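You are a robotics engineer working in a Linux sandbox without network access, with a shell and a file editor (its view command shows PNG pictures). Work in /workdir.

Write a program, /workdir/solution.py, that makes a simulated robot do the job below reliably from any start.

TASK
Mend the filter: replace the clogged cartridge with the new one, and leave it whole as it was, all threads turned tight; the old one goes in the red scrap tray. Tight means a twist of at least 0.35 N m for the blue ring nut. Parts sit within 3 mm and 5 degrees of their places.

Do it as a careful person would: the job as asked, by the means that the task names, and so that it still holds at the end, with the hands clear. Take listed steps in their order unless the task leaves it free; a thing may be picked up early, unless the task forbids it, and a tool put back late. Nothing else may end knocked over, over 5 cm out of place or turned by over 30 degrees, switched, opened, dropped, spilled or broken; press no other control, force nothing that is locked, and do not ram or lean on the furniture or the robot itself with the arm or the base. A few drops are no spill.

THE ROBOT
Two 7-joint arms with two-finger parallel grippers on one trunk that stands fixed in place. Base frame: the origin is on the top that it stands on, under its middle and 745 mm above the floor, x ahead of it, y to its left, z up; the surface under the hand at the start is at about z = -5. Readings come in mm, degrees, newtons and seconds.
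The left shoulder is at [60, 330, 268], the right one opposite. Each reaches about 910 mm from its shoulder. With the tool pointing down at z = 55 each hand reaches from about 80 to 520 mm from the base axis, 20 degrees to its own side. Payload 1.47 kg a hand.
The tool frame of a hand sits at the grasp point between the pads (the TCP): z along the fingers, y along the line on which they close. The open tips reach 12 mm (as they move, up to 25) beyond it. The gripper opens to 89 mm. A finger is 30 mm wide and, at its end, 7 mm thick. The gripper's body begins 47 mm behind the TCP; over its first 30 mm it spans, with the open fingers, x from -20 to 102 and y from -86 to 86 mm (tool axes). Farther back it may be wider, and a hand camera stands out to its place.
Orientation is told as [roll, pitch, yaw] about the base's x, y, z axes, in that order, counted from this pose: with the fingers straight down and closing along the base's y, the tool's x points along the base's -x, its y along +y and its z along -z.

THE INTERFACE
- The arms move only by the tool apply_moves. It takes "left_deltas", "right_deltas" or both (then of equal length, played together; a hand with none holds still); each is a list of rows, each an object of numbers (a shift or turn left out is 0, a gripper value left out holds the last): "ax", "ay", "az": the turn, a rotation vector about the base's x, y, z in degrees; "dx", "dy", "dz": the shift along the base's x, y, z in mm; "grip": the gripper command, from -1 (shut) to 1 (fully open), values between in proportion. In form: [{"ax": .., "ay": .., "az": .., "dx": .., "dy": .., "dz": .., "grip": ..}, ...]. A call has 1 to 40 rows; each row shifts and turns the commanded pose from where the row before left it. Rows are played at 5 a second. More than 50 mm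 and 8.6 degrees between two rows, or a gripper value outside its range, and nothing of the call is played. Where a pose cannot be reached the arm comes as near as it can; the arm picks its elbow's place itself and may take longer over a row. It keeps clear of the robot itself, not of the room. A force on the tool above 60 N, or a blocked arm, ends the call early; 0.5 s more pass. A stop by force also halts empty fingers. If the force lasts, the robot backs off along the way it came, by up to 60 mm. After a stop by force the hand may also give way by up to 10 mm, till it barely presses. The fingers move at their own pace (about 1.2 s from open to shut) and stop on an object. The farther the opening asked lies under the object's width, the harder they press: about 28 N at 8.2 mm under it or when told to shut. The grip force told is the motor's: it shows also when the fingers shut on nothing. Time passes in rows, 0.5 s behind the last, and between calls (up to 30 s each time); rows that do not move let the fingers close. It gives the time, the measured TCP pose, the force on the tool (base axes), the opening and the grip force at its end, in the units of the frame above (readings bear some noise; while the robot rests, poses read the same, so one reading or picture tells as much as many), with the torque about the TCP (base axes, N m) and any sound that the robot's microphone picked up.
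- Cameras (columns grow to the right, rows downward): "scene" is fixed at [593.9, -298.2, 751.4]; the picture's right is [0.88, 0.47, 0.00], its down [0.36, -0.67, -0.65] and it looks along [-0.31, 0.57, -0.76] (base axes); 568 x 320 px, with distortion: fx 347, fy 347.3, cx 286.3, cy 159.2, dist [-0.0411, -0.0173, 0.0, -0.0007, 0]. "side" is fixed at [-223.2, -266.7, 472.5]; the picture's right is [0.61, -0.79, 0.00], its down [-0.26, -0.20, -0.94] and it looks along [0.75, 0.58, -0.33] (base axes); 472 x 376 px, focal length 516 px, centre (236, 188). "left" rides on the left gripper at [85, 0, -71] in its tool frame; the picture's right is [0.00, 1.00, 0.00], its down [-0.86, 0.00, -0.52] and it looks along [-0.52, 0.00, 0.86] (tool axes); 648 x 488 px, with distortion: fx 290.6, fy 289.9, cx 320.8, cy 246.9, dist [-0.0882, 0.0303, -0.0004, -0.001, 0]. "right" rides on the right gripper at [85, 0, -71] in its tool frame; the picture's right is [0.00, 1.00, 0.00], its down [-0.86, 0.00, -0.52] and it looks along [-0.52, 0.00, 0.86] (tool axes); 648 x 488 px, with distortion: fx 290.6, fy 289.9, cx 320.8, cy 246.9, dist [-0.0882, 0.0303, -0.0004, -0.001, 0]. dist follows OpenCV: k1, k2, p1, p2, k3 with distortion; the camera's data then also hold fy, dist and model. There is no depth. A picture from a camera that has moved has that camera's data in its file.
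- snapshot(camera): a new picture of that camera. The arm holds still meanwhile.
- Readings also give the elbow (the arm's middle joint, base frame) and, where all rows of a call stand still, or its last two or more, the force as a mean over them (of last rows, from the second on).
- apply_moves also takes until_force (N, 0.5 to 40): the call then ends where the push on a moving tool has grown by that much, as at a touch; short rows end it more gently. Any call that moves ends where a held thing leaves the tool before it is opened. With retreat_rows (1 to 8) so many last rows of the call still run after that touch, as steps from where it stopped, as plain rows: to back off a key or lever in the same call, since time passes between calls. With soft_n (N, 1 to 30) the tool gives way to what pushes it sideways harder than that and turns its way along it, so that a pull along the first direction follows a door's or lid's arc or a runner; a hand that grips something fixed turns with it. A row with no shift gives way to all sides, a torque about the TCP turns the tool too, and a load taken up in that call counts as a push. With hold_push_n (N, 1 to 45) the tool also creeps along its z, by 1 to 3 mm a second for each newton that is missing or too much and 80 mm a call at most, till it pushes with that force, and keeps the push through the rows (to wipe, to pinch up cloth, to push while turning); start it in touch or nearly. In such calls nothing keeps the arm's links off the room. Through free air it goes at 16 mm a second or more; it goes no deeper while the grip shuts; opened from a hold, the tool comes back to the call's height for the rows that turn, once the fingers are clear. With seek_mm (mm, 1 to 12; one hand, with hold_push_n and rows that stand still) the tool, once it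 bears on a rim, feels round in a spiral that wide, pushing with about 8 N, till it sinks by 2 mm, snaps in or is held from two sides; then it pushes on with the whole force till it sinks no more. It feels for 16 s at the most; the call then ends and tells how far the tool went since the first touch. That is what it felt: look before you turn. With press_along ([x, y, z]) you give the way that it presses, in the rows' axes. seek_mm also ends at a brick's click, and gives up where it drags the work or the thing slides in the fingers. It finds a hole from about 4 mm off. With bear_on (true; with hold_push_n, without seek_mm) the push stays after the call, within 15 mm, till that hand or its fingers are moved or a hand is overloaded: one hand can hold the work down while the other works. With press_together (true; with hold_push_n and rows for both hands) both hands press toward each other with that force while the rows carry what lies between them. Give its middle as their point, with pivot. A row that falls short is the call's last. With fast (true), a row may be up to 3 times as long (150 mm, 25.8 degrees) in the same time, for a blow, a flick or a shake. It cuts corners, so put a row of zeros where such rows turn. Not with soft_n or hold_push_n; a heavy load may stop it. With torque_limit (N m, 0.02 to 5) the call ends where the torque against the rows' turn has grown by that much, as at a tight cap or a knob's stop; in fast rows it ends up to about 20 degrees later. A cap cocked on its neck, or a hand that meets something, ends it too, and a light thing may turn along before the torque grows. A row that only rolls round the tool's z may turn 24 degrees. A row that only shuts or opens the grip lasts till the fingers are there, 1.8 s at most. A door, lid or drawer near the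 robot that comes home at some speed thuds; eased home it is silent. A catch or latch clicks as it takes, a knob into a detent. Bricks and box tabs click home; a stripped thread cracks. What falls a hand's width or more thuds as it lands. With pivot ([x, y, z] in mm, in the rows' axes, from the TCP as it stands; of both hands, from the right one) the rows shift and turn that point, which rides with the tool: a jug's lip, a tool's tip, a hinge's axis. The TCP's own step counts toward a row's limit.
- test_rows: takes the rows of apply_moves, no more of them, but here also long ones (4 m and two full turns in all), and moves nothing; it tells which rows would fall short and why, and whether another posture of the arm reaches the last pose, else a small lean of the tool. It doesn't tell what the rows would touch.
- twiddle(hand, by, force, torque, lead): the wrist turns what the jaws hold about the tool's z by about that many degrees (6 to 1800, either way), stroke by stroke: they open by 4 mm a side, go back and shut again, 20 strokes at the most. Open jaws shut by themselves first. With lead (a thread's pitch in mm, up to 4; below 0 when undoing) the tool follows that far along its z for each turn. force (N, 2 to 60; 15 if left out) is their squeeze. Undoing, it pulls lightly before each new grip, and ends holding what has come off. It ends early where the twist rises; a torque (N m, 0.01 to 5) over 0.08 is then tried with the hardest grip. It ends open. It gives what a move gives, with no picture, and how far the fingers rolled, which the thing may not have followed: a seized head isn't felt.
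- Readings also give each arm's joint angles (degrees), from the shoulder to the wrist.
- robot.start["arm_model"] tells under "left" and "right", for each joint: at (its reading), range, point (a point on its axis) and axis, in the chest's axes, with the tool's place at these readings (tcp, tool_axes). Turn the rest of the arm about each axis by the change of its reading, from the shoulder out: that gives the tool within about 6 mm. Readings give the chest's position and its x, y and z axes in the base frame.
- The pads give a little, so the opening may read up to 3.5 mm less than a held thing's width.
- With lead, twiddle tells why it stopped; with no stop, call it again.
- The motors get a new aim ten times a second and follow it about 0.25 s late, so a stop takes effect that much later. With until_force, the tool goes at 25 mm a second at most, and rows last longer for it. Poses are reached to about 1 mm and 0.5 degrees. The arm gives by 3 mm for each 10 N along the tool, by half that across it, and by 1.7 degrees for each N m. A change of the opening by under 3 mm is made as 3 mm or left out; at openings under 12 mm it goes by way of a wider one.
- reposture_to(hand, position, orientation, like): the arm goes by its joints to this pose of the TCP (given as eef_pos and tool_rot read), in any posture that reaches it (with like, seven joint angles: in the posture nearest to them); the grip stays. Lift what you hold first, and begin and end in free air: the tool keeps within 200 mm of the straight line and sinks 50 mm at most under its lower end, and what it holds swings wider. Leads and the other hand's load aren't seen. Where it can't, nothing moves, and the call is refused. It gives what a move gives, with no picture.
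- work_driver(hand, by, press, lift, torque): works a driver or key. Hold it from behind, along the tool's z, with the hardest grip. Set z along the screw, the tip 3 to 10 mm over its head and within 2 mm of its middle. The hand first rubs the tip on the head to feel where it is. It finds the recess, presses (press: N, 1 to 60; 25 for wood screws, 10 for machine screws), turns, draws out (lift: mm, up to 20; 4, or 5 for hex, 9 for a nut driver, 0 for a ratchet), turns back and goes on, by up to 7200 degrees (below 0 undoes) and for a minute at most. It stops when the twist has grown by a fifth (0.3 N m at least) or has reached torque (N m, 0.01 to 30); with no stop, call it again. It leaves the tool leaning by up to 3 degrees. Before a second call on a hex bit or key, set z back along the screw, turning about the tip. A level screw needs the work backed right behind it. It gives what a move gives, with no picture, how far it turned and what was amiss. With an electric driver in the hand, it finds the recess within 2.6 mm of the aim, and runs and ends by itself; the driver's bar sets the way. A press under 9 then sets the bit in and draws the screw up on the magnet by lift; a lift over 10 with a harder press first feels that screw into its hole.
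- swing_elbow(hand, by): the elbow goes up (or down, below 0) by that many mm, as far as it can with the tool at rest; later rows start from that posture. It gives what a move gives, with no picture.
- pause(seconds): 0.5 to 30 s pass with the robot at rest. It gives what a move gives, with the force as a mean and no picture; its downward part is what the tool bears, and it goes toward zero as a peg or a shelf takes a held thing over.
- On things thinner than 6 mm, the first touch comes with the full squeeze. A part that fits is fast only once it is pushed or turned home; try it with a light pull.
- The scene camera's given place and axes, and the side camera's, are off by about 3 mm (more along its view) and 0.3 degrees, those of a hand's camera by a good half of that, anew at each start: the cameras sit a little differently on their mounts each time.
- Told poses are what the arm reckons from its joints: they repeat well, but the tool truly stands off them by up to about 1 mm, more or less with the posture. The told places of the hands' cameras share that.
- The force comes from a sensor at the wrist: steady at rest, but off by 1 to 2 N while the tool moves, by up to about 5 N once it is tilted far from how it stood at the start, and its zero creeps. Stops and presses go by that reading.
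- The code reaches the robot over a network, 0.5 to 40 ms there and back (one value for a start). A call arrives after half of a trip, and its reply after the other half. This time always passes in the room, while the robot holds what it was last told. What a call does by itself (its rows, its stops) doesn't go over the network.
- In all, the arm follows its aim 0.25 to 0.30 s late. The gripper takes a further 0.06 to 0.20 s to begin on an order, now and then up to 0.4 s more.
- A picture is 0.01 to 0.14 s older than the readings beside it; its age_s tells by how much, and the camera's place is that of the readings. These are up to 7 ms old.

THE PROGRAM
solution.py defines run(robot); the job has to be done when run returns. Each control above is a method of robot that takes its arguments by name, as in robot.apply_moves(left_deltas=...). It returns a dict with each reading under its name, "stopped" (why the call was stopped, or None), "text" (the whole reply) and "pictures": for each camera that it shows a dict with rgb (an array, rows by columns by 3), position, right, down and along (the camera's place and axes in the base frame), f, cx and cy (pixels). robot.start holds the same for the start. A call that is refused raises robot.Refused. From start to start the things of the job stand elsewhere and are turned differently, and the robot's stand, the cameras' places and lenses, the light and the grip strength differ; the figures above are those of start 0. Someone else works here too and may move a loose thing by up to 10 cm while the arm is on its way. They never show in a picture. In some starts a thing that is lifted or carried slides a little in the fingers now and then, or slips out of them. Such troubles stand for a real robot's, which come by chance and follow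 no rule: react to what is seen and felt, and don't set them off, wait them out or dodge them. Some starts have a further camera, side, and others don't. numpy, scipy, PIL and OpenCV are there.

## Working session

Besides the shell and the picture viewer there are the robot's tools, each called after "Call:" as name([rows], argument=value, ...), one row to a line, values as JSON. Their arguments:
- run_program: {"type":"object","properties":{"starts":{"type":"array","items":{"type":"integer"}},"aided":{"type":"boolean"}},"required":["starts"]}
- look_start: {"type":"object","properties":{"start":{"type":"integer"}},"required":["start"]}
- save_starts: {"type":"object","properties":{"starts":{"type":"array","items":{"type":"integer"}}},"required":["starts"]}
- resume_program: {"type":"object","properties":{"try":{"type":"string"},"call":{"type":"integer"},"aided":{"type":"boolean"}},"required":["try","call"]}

Start 0 reads:
time: 0.0
left_eef_pos: [359.0, 293.5, 349.5]
left_tool_rot: [0.0, -0.2, 0.0]
left_wrist_force: [-0.1, 0.0, 0.0]
left_torque: [-0.01, -0.01, 0.0]
left_finger_gap: 88.7
left_grasp_force: 0.1
left_joint angles: [63.9, -47.0, -35.3, 126.2, -25.2, 94.4, -143.9]
left_elbow: [6.1, 510.2, 499.2]
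right_eef_pos: [390.2, -32.4, 315.0]
right_tool_rot: [0.2, 0.0, -0.1]
right_wrist_force: [0.1, 0.1, 0.0]
right_torque: [-0.01, 0.02, 0.0]
right_finger_gap: 88.7
right_grasp_force: 0.0
right_joint angles: [38.0, -6.9, 3.7, 110.2, 0.6, 76.6, -138.4]
right_elbow: [70.9, -316.9, 565.0]
chest position: [-0.0, -0.0, 268.0]
chest axes: [[1.0, 0.0, 0.0], [0.0, 1.0, 0.0], [0.0, 0.0, 1.0]]
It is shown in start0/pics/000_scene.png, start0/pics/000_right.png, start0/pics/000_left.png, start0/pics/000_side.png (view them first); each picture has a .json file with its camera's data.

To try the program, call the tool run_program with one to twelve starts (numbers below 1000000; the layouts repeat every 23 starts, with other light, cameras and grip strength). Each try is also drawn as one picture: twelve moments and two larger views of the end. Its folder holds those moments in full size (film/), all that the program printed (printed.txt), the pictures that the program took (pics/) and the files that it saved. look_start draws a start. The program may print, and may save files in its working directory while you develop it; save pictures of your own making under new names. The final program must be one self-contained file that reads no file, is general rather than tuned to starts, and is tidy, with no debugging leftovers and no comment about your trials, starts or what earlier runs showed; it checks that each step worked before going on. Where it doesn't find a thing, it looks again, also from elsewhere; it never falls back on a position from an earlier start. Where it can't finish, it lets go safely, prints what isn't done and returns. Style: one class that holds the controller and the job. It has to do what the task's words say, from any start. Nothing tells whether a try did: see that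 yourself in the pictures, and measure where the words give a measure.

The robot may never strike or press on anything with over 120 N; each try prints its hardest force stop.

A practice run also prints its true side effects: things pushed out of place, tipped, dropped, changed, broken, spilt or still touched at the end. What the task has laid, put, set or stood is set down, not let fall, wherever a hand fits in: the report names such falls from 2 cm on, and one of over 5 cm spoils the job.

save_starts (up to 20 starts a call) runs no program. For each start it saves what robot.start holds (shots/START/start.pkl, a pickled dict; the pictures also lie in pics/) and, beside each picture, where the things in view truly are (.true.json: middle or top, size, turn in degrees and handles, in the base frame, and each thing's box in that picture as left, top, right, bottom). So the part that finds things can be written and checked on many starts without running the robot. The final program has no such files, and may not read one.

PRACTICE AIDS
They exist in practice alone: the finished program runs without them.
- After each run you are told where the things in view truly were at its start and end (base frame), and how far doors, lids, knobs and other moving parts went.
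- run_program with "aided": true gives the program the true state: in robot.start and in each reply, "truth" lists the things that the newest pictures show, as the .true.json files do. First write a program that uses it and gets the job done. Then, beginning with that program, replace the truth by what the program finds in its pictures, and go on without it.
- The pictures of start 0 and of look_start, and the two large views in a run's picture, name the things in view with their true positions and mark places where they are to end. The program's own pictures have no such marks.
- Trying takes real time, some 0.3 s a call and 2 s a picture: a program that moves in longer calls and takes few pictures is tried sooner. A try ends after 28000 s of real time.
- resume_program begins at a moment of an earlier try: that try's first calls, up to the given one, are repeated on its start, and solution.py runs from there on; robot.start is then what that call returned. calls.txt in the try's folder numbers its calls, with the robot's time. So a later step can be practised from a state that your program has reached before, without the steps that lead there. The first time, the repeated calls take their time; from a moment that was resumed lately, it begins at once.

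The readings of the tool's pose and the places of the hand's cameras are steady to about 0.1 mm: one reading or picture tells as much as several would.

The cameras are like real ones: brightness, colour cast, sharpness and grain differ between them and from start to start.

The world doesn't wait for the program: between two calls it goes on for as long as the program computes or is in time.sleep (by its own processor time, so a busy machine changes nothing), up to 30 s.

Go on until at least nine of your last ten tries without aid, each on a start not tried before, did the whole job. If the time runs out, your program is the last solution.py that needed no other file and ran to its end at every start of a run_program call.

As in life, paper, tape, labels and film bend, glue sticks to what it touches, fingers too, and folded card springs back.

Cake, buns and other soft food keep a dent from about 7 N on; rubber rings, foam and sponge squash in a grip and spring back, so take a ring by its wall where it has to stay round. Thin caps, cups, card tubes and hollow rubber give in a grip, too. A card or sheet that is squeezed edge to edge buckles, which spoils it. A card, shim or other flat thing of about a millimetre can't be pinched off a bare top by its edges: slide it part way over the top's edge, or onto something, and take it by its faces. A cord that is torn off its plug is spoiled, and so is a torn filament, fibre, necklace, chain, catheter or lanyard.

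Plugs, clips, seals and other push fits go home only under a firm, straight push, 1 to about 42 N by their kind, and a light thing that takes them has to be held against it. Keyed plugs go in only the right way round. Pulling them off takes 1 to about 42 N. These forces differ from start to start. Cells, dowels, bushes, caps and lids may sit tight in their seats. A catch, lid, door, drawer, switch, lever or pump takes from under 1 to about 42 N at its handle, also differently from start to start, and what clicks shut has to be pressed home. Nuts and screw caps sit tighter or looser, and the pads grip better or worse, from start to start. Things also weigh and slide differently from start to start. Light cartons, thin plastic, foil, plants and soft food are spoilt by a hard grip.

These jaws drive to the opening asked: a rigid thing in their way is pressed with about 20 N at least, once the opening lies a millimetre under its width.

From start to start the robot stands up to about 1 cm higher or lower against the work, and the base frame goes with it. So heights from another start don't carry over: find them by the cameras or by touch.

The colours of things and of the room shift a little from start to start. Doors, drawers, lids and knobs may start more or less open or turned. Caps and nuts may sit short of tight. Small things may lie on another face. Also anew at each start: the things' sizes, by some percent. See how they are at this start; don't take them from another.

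```bash
cd /workdir && ls -laR . | head -50 && for f in start0/pics/*.json; do echo $f; cat $f; echo; done; nproc; free -g; python3 -c "import cv2, scipy, numpy; print(cv2.__version__, scipy.__version__, numpy.__version__)"; pip list 2>/dev/null
```

```text
.:
total 16
drwxr-xr-x  4 agent agent 4096 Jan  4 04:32 .
drwxr-xr-x 22 root  root  4096 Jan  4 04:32 ..
drwxr-xr-x  2 agent agent 4096 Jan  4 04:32 pics
drwxr-xr-x  3 agent agent 4096 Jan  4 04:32 start0

./pics:
total 8
drwxr-xr-x 2 agent agent 4096 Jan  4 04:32 .
drwxr-xr-x 4 agent agent 4096 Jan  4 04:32 ..

./start0:
total 12
drwxr-xr-x 3 agent agent 4096 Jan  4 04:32 .
drwxr-xr-x 4 agent agent 4096 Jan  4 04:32 ..
drwxr-xr-x 2 agent agent 4096 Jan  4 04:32 pics

./start0/pics:
total 1508
drwxr-xr-x 2 agent agent   4096 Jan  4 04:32 .
drwxr-xr-x 3 agent agent   4096 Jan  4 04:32 ..
-rw-r--r-- 1 agent agent    271 Jan  1  1970 000_left.json
-rw-r--r-- 1 agent agent 424968 Jan  1  1970 000_left.png
-rw-r--r-- 1 agent agent    270 Jan  1  1970 000_right.json
-rw-r--r-- 1 agent agent 448699 Jan  1  1970 000_right.png
-rw-r--r-- 1 agent agent    272 Jan  1  1970 000_scene.json
-rw-r--r-- 1 agent agent 311406 Jan  1  1970 000_scene.png
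-rw-r--r-- 1 agent agent    197 Jan  1  1970 000_side.json
-rw-r--r-- 1 agent agent 326111 Jan  1  1970 000_side.png
start0/pics/000_left.json
{"position": [273.8, 292.9, 420.1], "right": [0.0004, 1.0, 0.0004], "down": [0.8543, -0.0006, 0.5198], "along": [0.5198, 0.0002, -0.8543], "f": 290.6, "cx": 320.8, "cy": 246.9, "fy": 289.9, "dist": [-0.0882, 0.0303, -0.0004, -0.001, 0], "model": "radial", "age_s": 0.024}
start0/pics/000_right.json
{"position": [305.2, -32.0, 385.2], "right": [0.0014, 1.0, 0.0032], "down": [0.8558, -0.0028, 0.5173], "along": [0.5173, 0.002, -0.8558], "f": 290.6, "cx": 320.8, "cy": 246.9, "fy": 289.9, "dist": [-0.0882, 0.0303, -0.0004, -0.001, 0], "model": "radial", "age_s": 0.037}
start0/pics/000_scene.json
{"position": [593.9, -298.2, 751.4], "right": [0.8803, 0.4744, 0.0], "down": [0.3624, -0.6724, -0.6454], "along": [-0.3062, 0.5681, -0.7639], "f": 347.0, "cx": 286.3, "cy": 159.2, "fy": 347.3, "dist": [-0.0411, -0.0173, 0.0, -0.0007, 0], "model": "radial", "age_s": 0.079}
start0/pics/000_side.json
{"position": [-223.2, -266.7, 472.5], "right": [0.6145, -0.7889, 0.0], "down": [-0.2591, -0.2018, -0.9446], "along": [0.7452, 0.5804, -0.3284], "f": 516.5, "cx": 236.0, "cy": 188.0, "age_s": 0.107}
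2
               total        used        free      shared  buff/cache   available
Mem:               3           0           3           0           0           3
Swap:              0           0           0
4.12.0 1.16.1 2.3.5
```

View /workdir/start0/pics/000_scene.png

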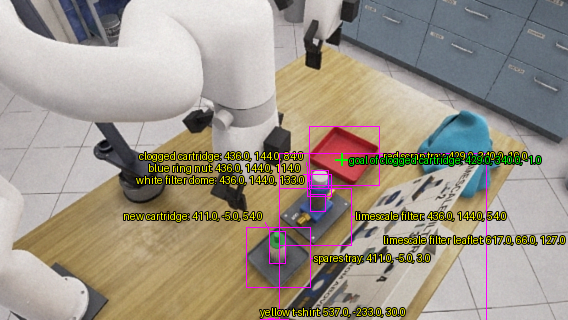

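View /workdir/start0/pics/000_right.png

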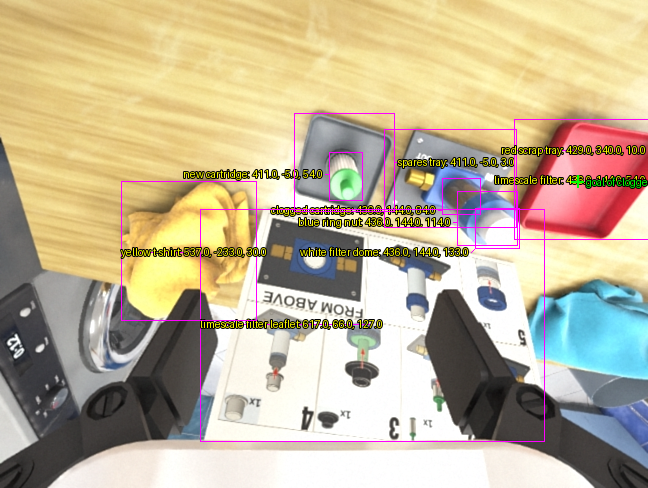

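View /workdir/start0/pics/000_left.png

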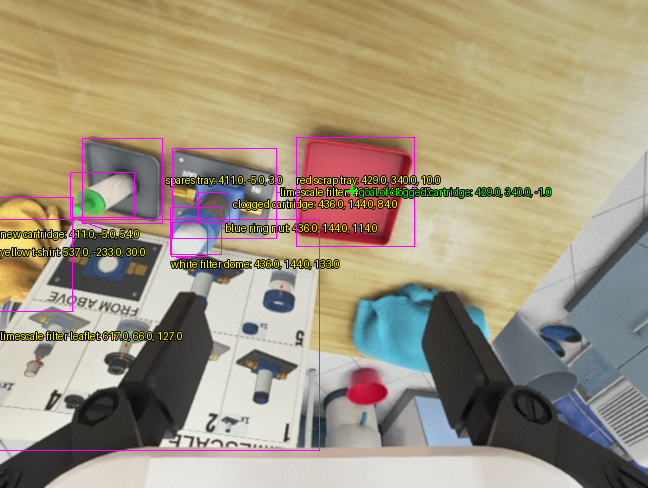

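View /workdir/start0/pics/000_side.png

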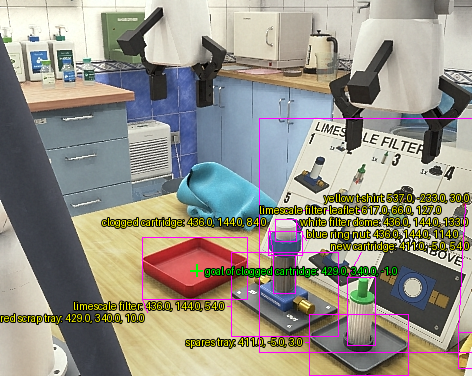

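Call:
save_starts(starts=[0,1,2,3,4,5,6,7,8,9,10,11,12,13,14,15,16,17,18,19])

```text
shots/0: start.pkl, pics/000_scene.true.json, pics/000_right.true.json, pics/000_left.true.json, pics/000_side.true.json
shots/1: start.pkl, pics/000_scene.true.json, pics/000_right.true.json, pics/000_left.true.json, pics/000_side.true.json
shots/2: start.pkl, pics/000_scene.true.json, pics/000_right.true.json, pics/000_left.true.json, pics/000_side.true.json
shots/3: start.pkl, pics/000_scene.true.json, pics/000_right.true.json, pics/000_left.true.json, pics/000_side.true.json
shots/4: start.pkl, pics/000_scene.true.json, pics/000_right.true.json, pics/000_left.true.json, pics/000_side.true.json
shots/5: start.pkl, pics/000_scene.true.json, pics/000_right.true.json, pics/000_left.true.json, pics/000_side.true.json
shots/6: start.pkl, pics/000_scene.true.json, pics/000_right.true.json, pics/000_left.true.json, pics/000_side.true.json
shots/7: start.pkl, pics/000_scene.true.json, pics/000_right.true.json, pics/000_left.true.json, pics/000_side.true.json
shots/8: start.pkl, pics/000_scene.true.json, pics/000_right.true.json, pics/000_left.true.json, pics/000_side.true.json
shots/9: start.pkl, pics/000_scene.true.json, pics/000_right.true.json, pics/000_left.true.json, pics/000_side.true.json
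shots/10: start.pkl, pics/000_scene.true.json, pics/000_right.true.json, pics/000_left.true.json, pics/000_side.true.json
shots/11: start.pkl, pics/000_scene.true.json, pics/000_right.true.json, pics/000_left.true.json, pics/000_side.true.json
shots/12: start.pkl, pics/000_scene.true.json, pics/000_right.true.json, pics/000_left.true.json, pics/000_side.true.json
shots/13: start.pkl, pics/000_scene.true.json, pics/000_right.true.json, pics/000_left.true.json, pics/000_side.true.json
shots/14: start.pkl, pics/000_scene.true.json, pics/000_right.true.json, pics/000_left.true.json, pics/000_side.true.json
shots/15: start.pkl, pics/000_scene.true.json, pics/000_right.true.json, pics/000_left.true.json, pics/000_side.true.json
shots/16: start.pkl, pics/000_scene.true.json, pics/000_right.true.json, pics/000_left.true.json, pics/000_side.true.json
shots/17: start.pkl, pics/000_scene.true.json, pics/000_right.true.json, pics/000_left.true.json, pics/000_side.true.json
shots/18: start.pkl, pics/000_scene.true.json, pics/000_right.true.json, pics/000_left.true.json, pics/000_side.true.json
shots/19: start.pkl, pics/000_scene.true.json, pics/000_right.true.json, pics/000_left.true.json, pics/000_side.true.json
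```

Call:
save_starts(starts=[20,21,22])

```text
shots/20: start.pkl, pics/000_scene.true.json, pics/000_right.true.json, pics/000_left.true.json, pics/000_side.true.json
shots/21: start.pkl, pics/000_scene.true.json, pics/000_right.true.json, pics/000_left.true.json, pics/000_side.true.json
shots/22: start.pkl, pics/000_scene.true.json, pics/000_right.true.json, pics/000_left.true.json, pics/000_side.true.json
```

```bash
cd /workdir && ls -R shots/0; for f in shots/0/pics/*.true.json; do echo $f; cat $f; echo; done; python3 -c "
import pickle
d=pickle.load(open('shots/0/start.pkl','rb'))
for k,v in d.items():
    if k=='pictures':
        for c,p in v.items(): print(c,{kk:(vv if kk!='rgb' else vv.shape) for kk,vv in p.items()})
    else: print(k,repr(v))
"
```

```text
shots/0:
pics
start.pkl

shots/0/pics:
000_left.json
000_left.png
000_left.true.json
000_right.json
000_right.png
000_right.true.json
000_scene.json
000_scene.png
000_scene.true.json
000_side.json
000_side.png
000_side.true.json
shots/0/pics/000_left.true.json
{"time_s": 0.0, "things": [{"name": "new cartridge", "centre": [411.0, -5.0, 54.0], "size": [35.0, 35.0, 110.0], "yaw": -106.0, "tilt": 0, "foot_top_z": [-1.0, 109.0], "box": [70, 172, 134, 217]}, {"name": "white filter dome", "centre": [436.0, 144.0, 133.0], "size": [44.0, 44.0, 32.0], "yaw": -105.0, "tilt": 0, "foot_top_z": [117.0, 149.0], "box": [171, 222, 207, 256]}, {"name": "blue ring nut", "centre": [436.0, 144.0, 114.0], "size": [54.0, 54.0, 21.0], "yaw": -105.0, "tilt": 0, "foot_top_z": [104.0, 125.0], "box": [170, 207, 221, 254]}, {"name": "clogged cartridge", "centre": [436.0, 144.0, 84.0], "size": [35.0, 35.0, 110.0], "yaw": -105.0, "tilt": 0, "foot_top_z": [29.0, 139.0], "box": [198, 192, 229, 222]}, {"name": "filter scrap", "top":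 [429.0, 340.0, -1.0], "size": [139.0, 139.0], "yaw": -98.0}, {"name": "spares tray", "centre": [411.0, -5.0, 3.0], "size": [110.0, 110.0, 16.0], "yaw": -106.0, "tilt": 0, "foot_top_z": [-5.0, 11.0], "box": [82, 138, 162, 223]}, {"name": "limescale filter leaflet", "centre": [617.0, 66.0, 127.0], "size": [420.0, 193.0, 265.0], "yaw": -103.0, "tilt": 0, "foot_top_z": [-5.0, 260.0], "box": [-16, 219, 319, 450]}, {"name": "limescale filter", "centre": [436.0, 144.0, 54.0], "size": [150.0, 110.0, 118.0], "yaw": -105.0, "tilt": 0, "foot_top_z": [-5.0, 113.0], "box": [172, 148, 276, 238]}, {"name": "red scrap tray", "centre": [429.0, 340.0, 10.0], "size": [149.0, 149.0, 31.0], "yaw": -98.0, "tilt": 0, "foot_top_z": [-5.0, 26.0], "box": [296, 137, 414, 246]}, {"name": "yellow t-shirt", "centre": [537.0, -233.0, 30.0], "corners": [[485.0, -323.0, 1.0], [620.0, -321.0, 2.0], [596.0, -161.0, 5.0], [450.0, -141.0, -1.0]], "top_z": 123.0, "own_corners": [[461.0, -209.0, -4.0], [539.0, -210.0, -4.0], [529.0, -333.0, -4.0], [497.0, -148.0, -2.0]], "lies_open": 0.17, "neck": [613.0, -308.0, -4.0], "box": [-13, 197, 72, 311]}]}
shots/0/pics/000_right.true.json
{"time_s": 0.0, "things": [{"name": "new cartridge", "centre": [411.0, -5.0, 54.0], "size": [35.0, 35.0, 110.0], "yaw": -106.0, "tilt": 0, "foot_top_z": [-1.0, 109.0], "box": [329, 152, 362, 200]}, {"name": "white filter dome", "centre": [436.0, 144.0, 133.0], "size": [44.0, 44.0, 32.0], "yaw": -105.0, "tilt": 0, "foot_top_z": [117.0, 149.0], "box": [475, 208, 519, 248]}, {"name": "blue ring nut", "centre": [436.0, 144.0, 114.0], "size": [54.0, 54.0, 21.0], "yaw": -105.0, "tilt": 0, "foot_top_z": [104.0, 125.0], "box": [457, 191, 517, 245]}, {"name": "clogged cartridge", "centre": [436.0, 144.0, 84.0], "size": [35.0, 35.0, 110.0],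 "yaw": -105.0, "tilt": 0, "foot_top_z": [29.0, 139.0], "box": [442, 178, 480, 214]}, {"name": "filter scrap", "top": [429.0, 340.0, -1.0], "size": [139.0, 139.0], "yaw": -98.0}, {"name": "spares tray", "centre": [411.0, -5.0, 3.0], "size": [110.0, 110.0, 16.0], "yaw": -106.0, "tilt": 0, "foot_top_z": [-5.0, 11.0], "box": [294, 113, 394, 211]}, {"name": "limescale filter leaflet", "centre": [617.0, 66.0, 127.0], "size": [420.0, 193.0, 265.0], "yaw": -103.0, "tilt": 0, "foot_top_z": [-5.0, 260.0], "box": [200, 209, 544, 441]}, {"name": "limescale filter", "centre": [436.0, 144.0, 54.0], "size": [150.0, 110.0, 118.0], "yaw": -105.0, "tilt": 0, "foot_top_z": [-5.0, 113.0], "box": [384, 129, 516, 227]}, {"name": "red scrap tray", "centre": [429.0, 340.0, 10.0], "size": [149.0, 149.0, 31.0], "yaw": -98.0, "tilt": 0, "foot_top_z": [-5.0, 26.0], "box": [514, 119, 652, 239]}, {"name": "yellow t-shirt", "centre": [537.0, -233.0, 30.0], "corners": [[485.0, -323.0, 1.0], [620.0, -321.0, 2.0], [596.0, -161.0, 5.0], [450.0, -141.0, -1.0]], "top_z": 123.0, "own_corners": [[461.0, -209.0, -4.0], [539.0, -210.0, -4.0], [529.0, -333.0, -4.0], [497.0, -148.0, -2.0]], "lies_open": 0.17, "neck": [613.0, -308.0, -4.0], "box": [121, 181, 256, 320]}]}
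shots/0/pics/000_scene.true.json
{"time_s": 0.0, "things": [{"name": "new cartridge", "centre": [411.0, -5.0, 54.0], "size": [35.0, 35.0, 110.0], "yaw": -106.0, "tilt": 0, "foot_top_z": [-1.0, 109.0], "box": [269, 231, 285, 263]}, {"name": "white filter dome", "centre": [436.0, 144.0, 133.0], "size": [44.0, 44.0, 32.0], "yaw": -105.0, "tilt": 0, "foot_top_z": [117.0, 149.0], "box": [311, 170, 328, 188]}, {"name": "blue ring nut", "centre": [436.0, 144.0, 114.0], "size": [54.0, 54.0, 21.0], "yaw": -105.0, "tilt": 0, "foot_top_z": [104.0, 125.0], "box": [307, 174, 331, 196]}, {"name": "clogged cartridge", "centre": [436.0, 144.0, 84.0], "size": [35.0, 35.0, 110.0], "yaw": -105.0, "tilt": 0, "foot_top_z": [29.0, 139.0], "box": [310, 194, 325, 211]}, {"name": "filter scrap", "top": [429.0, 340.0, -1.0], "size": [139.0, 139.0], "yaw": -98.0}, {"name": "spares tray", "centre": [411.0, -5.0, 3.0], "size": [110.0, 110.0, 16.0], "yaw": -106.0, "tilt": 0, "foot_top_z": [-5.0, 11.0], "box": [246, 227, 310, 287]}, {"name": "limescale filter leaflet", "centre": [617.0, 66.0, 127.0], "size": [420.0, 193.0, 265.0], "yaw": -103.0, "tilt": 0, "foot_top_z": [-5.0, 260.0], "box": [279, 153, 486, 330]}, {"name": "limescale filter", "centre": [436.0, 144.0, 54.0], "size": [150.0, 110.0, 118.0], "yaw": -105.0, "tilt": 0, "foot_top_z": [-5.0, 113.0], "box": [279, 188, 351, 245]}, {"name": "red scrap tray", "centre": [429.0, 340.0, 10.0], "size": [149.0, 149.0, 31.0], "yaw": -98.0, "tilt": 0, "foot_top_z": [-5.0, 26.0], "box": [309, 126, 379, 185]}, {"name": "yellow t-shirt", "centre": [537.0, -233.0, 30.0], "corners": [[485.0, -323.0, 1.0], [620.0, -321.0, 2.0], [596.0, -161.0, 5.0], [450.0, -141.0, -1.0]], "top_z": 123.0, "own_corners": [[461.0, -209.0, -4.0], [539.0, -210.0, -4.0], [529.0, -333.0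, -4.0], [497.0, -148.0, -2.0]], "lies_open": 0.17, "neck": [613.0, -308.0, -4.0], "box": [260, 319, 288, 330]}]}
shots/0/pics/000_side.true.json
{"time_s": 0.0, "things": [{"name": "new cartridge", "centre": [411.0, -5.0, 54.0], "size": [35.0, 35.0, 110.0], "yaw": -106.0, "tilt": 0, "foot_top_z": [-1.0, 109.0], "box": [347, 277, 375, 345]}, {"name": "white filter dome", "centre": [436.0, 144.0, 133.0], "size": [44.0, 44.0, 32.0], "yaw": -105.0, "tilt": 0, "foot_top_z": [117.0, 149.0], "box": [275, 219, 296, 241]}, {"name": "blue ring nut", "centre": [436.0, 144.0, 114.0], "size": [54.0, 54.0, 21.0], "yaw": -105.0, "tilt": 0, "foot_top_z": [104.0, 125.0], "box": [268, 231, 302, 255]}, {"name": "clogged cartridge", "centre": [436.0, 144.0, 84.0], "size": [35.0, 35.0, 110.0], "yaw": -105.0, "tilt": 0, "foot_top_z": [29.0, 139.0], "box": [273, 255, 295, 293]}, {"name": "filter scrap", "top": [429.0, 340.0, -1.0], "size": [139.0, 139.0], "yaw": -98.0}, {"name": "spares tray", "centre": [411.0, -5.0, 3.0], "size": [110.0, 110.0, 16.0], "yaw": -106.0, "tilt": 0, "foot_top_z": [-5.0, 11.0], "box": [309, 314, 408, 375]}, {"name": "limescale filter leaflet", "centre": [617.0, 66.0, 127.0], "size": [420.0, 193.0, 265.0], "yaw": -103.0, "tilt": 0, "foot_top_z": [-5.0, 260.0], "box": [259, 118, 472, 352]}, {"name": "limescale filter", "centre": [436.0, 144.0, 54.0], "size": [150.0, 110.0, 118.0], "yaw": -105.0, "tilt": 0, "foot_top_z": [-5.0, 113.0], "box": [231, 252, 338, 336]}, {"name": "red scrap tray", "centre": [429.0, 340.0, 10.0], "size": [149.0, 149.0, 31.0], "yaw": -98.0, "tilt": 0, "foot_top_z": [-5.0, 26.0], "box": [142, 237, 247, 299]}, {"name": "yellow t-shirt", "centre": [537.0, -233.0, 30.0], "corners": [[485.0, -323.0, 1.0], [620.0, -321.0, 2.0], [596.0, -161.0, 5.0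], [450.0, -141.0, -1.0]], "top_z": 123.0, "own_corners": [[461.0, -209.0, -4.0], [539.0, -210.0, -4.0], [529.0, -333.0, -4.0], [497.0, -148.0, -2.0]], "lies_open": 0.17, "neck": [613.0, -308.0, -4.0], "box": [458, 332, 472, 368]}]}
stopped None
text 'time: 0.0\nleft_eef_pos: [359.0, 293.5, 349.5]\nleft_tool_rot: [0.0, -0.2, 0.0]\nleft_wrist_force: [-0.1, 0.0, 0.0]\nleft_torque: [-0.01, -0.01, 0.0]\nleft_finger_gap: 88.7\nleft_grasp_force: 0.1\nleft_joint angles: [63.9, -47.0, -35.3, 126.2, -25.2, 94.4, -143.9]\nleft_elbow: [6.1, 510.2, 499.2]\nright_eef_pos: [390.2, -32.4, 315.0]\nright_tool_rot: [0.2, 0.0, -0.1]\nright_wrist_force: [0.1, 0.1, 0.0]\nright_torque: [-0.01, 0.02, 0.0]\nright_finger_gap: 88.7\nright_grasp_force: 0.0\nright_joint angles: [38.0, -6.9, 3.7, 110.2, 0.6, 76.6, -138.4]\nright_elbow: [70.9, -316.9, 565.0]\nchest position: [-0.0, -0.0, 268.0]\nchest axes: [[1.0, 0.0, 0.0], [0.0, 1.0, 0.0], [0.0, 0.0, 1.0]]'
time 0.0
left_eef_pos [359.0, 293.5, 349.5]
left_tool_rot [0.0, -0.2, 0.0]
left_wrist_force [-0.1, 0.0, 0.0]
left_torque [-0.01, -0.01, 0.0]
left_finger_gap 88.7
left_grasp_force 0.1
left_joint angles [63.9, -47.0, -35.3, 126.2, -25.2, 94.4, -143.9]
left_elbow [6.1, 510.2, 499.2]
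right_eef_pos [390.2, -32.4, 315.0]
right_tool_rot [0.2, 0.0, -0.1]
right_wrist_force [0.1, 0.1, 0.0]
right_torque [-0.01, 0.02, 0.0]
right_finger_gap 88.7
right_grasp_force 0.0
right_joint angles [38.0, -6.9, 3.7, 110.2, 0.6, 76.6, -138.4]
right_elbow [70.9, -316.9, 565.0]
chest position [-0.0, -0.0, 268.0]
chest axes [[1.0, 0.0, 0.0], [0.0, 1.0, 0.0], [0.0, 0.0, 1.0]]
scene {'position': array([ 593.9, -298.2,  751.4]), 'right': array([0.8803, 0.4744, 0.    ]), 'down': array([ 0.3624, -0.6724, -0.6454]), 'along': array([-0.3062,  0.5681, -0.7639]), 'f': 347.0, 'cx': 286.3, 'cy': 159.2, 'fy': 347.3, 'dist': array([-0.0411, -0.0173,  0.    , -0.0007,  0.    ]), 'model': 'radial', 'age_s': 0.079, 'rgb': (320, 568, 3)}
right {'position': array([305.2, -32. , 385.2]), 'right': array([0.0014, 1.    , 0.0032]), 'down': array([ 0.8558, -0.0028,  0.5173]), 'along': array([ 0.5173,  0.002 , -0.8558]), 'f': 290.6, 'cx': 320.8, 'cy': 246.9, 'fy': 289.9, 'dist': array([-0.0882,  0.0303, -0.0004, -0.001 ,  0.    ]), 'model': 'radial', 'age_s': 0.037, 'rgb': (488, 648, 3)}
left {'position': array([273.8, 292.9, 420.1]), 'right': array([4.e-04, 1.e+00, 4.e-04]), 'down': array([ 8.543e-01, -6.000e-04,  5.198e-01]), 'along': array([ 5.198e-01,  2.000e-04, -8.543e-01]), 'f': 290.6, 'cx': 320.8, 'cy': 246.9, 'fy': 289.9, 'dist': array([-0.0882,  0.0303, -0.0004, -0.001 ,  0.    ]), 'model': 'radial', 'age_s': 0.024, 'rgb': (488, 648, 3)}
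side {'position': array([-223.2, -266.7,  472.5]), 'right': array([ 0.6145, -0.7889,  0.    ]), 'down': array([-0.2591, -0.2018, -0.9446]), 'along': array([ 0.7452,  0.5804, -0.3284]), 'f': 516.5, 'cx': 236.0, 'cy': 188.0, 'age_s': 0.107, 'rgb': (376, 472, 3)}
arm_model {'left': {'at': [63.94, -47.02, -35.28, 126.24, -25.17, 94.37, -143.94], 'range': [[-175.0, 175.0], [-116.0, 118.0], [-175.0, 175.0], [-3.0, 181.0], [-175.0, 175.0], [-95.0, 178.0], [-175.0, 175.0]], 'point': [[60.0, 330.0, 0.0], [60.0, 330.0, 0.0], [-34.2, 522.6, 199.8], [5.9, 509.6, 231.1], [296.7, 338.4, 328.1], [296.7, 338.4, 328.1], [358.4, 293.6, 231.2]], 'axis': [[0.0, 0.0, -1.0], [0.8983, 0.4394, 0.0], [0.3214, -0.6572, -0.6817], [0.5603, 0.7124, -0.4226], [-0.8057, 0.5871, -0.0787], [0.5888, 0.8083, 0.0015], [-0.0029, 0.0002, 1.0]], 'slides': [False, False, False, False, False, False, False], 'tcp': [358.9, 293.6, 81.4], 'tool_axes': [[-1.0, 0.0001, -0.0029], [0.0001, 1.0, -0.0002], [0.0029, -0.0002, -1.0]]}, 'right': {'at': [38.02, -6.89, 3.7, 110.2, 0.58, 76.58, -138.37], 'range': [[-175.0, 175.0], [-116.0, 118.0], [-175.0, 175.0], [-3.0, 181.0], [-175.0, 175.0], [-95.0, 178.0], [-175.0, 175.0]], 'point': [[60.0, -330.0, 0.0], [60.0, -330.0, 0.0], [32.3, -351.7, 290.9], [71.2, -316.9, 297.2], [333.4, -83.4, 293.7], [333.4, -83.4, 293.7], [390.2, -32.7, 196.8]], 'axis': [[0.0, 0.0, 1.0], [-0.616, 0.7878, 0.0], [-0.0945, -0.0739, 0.9928], [-0.6652, 0.7466, -0.0078], [0.7277, 0.646, -0.2304], [-0.6635, 0.7482, 0.002], [0.0, 0.0027, -1.0]], 'slides': [False, False, False, False, False, False, False], 'tcp': [390.2, -32.3, 47.0], 'tool_axes': [[-1.0, 0.0011, 0.0], [0.0011, 1.0, 0.0027], [0.0, 0.0027, -1.0]]}}
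```

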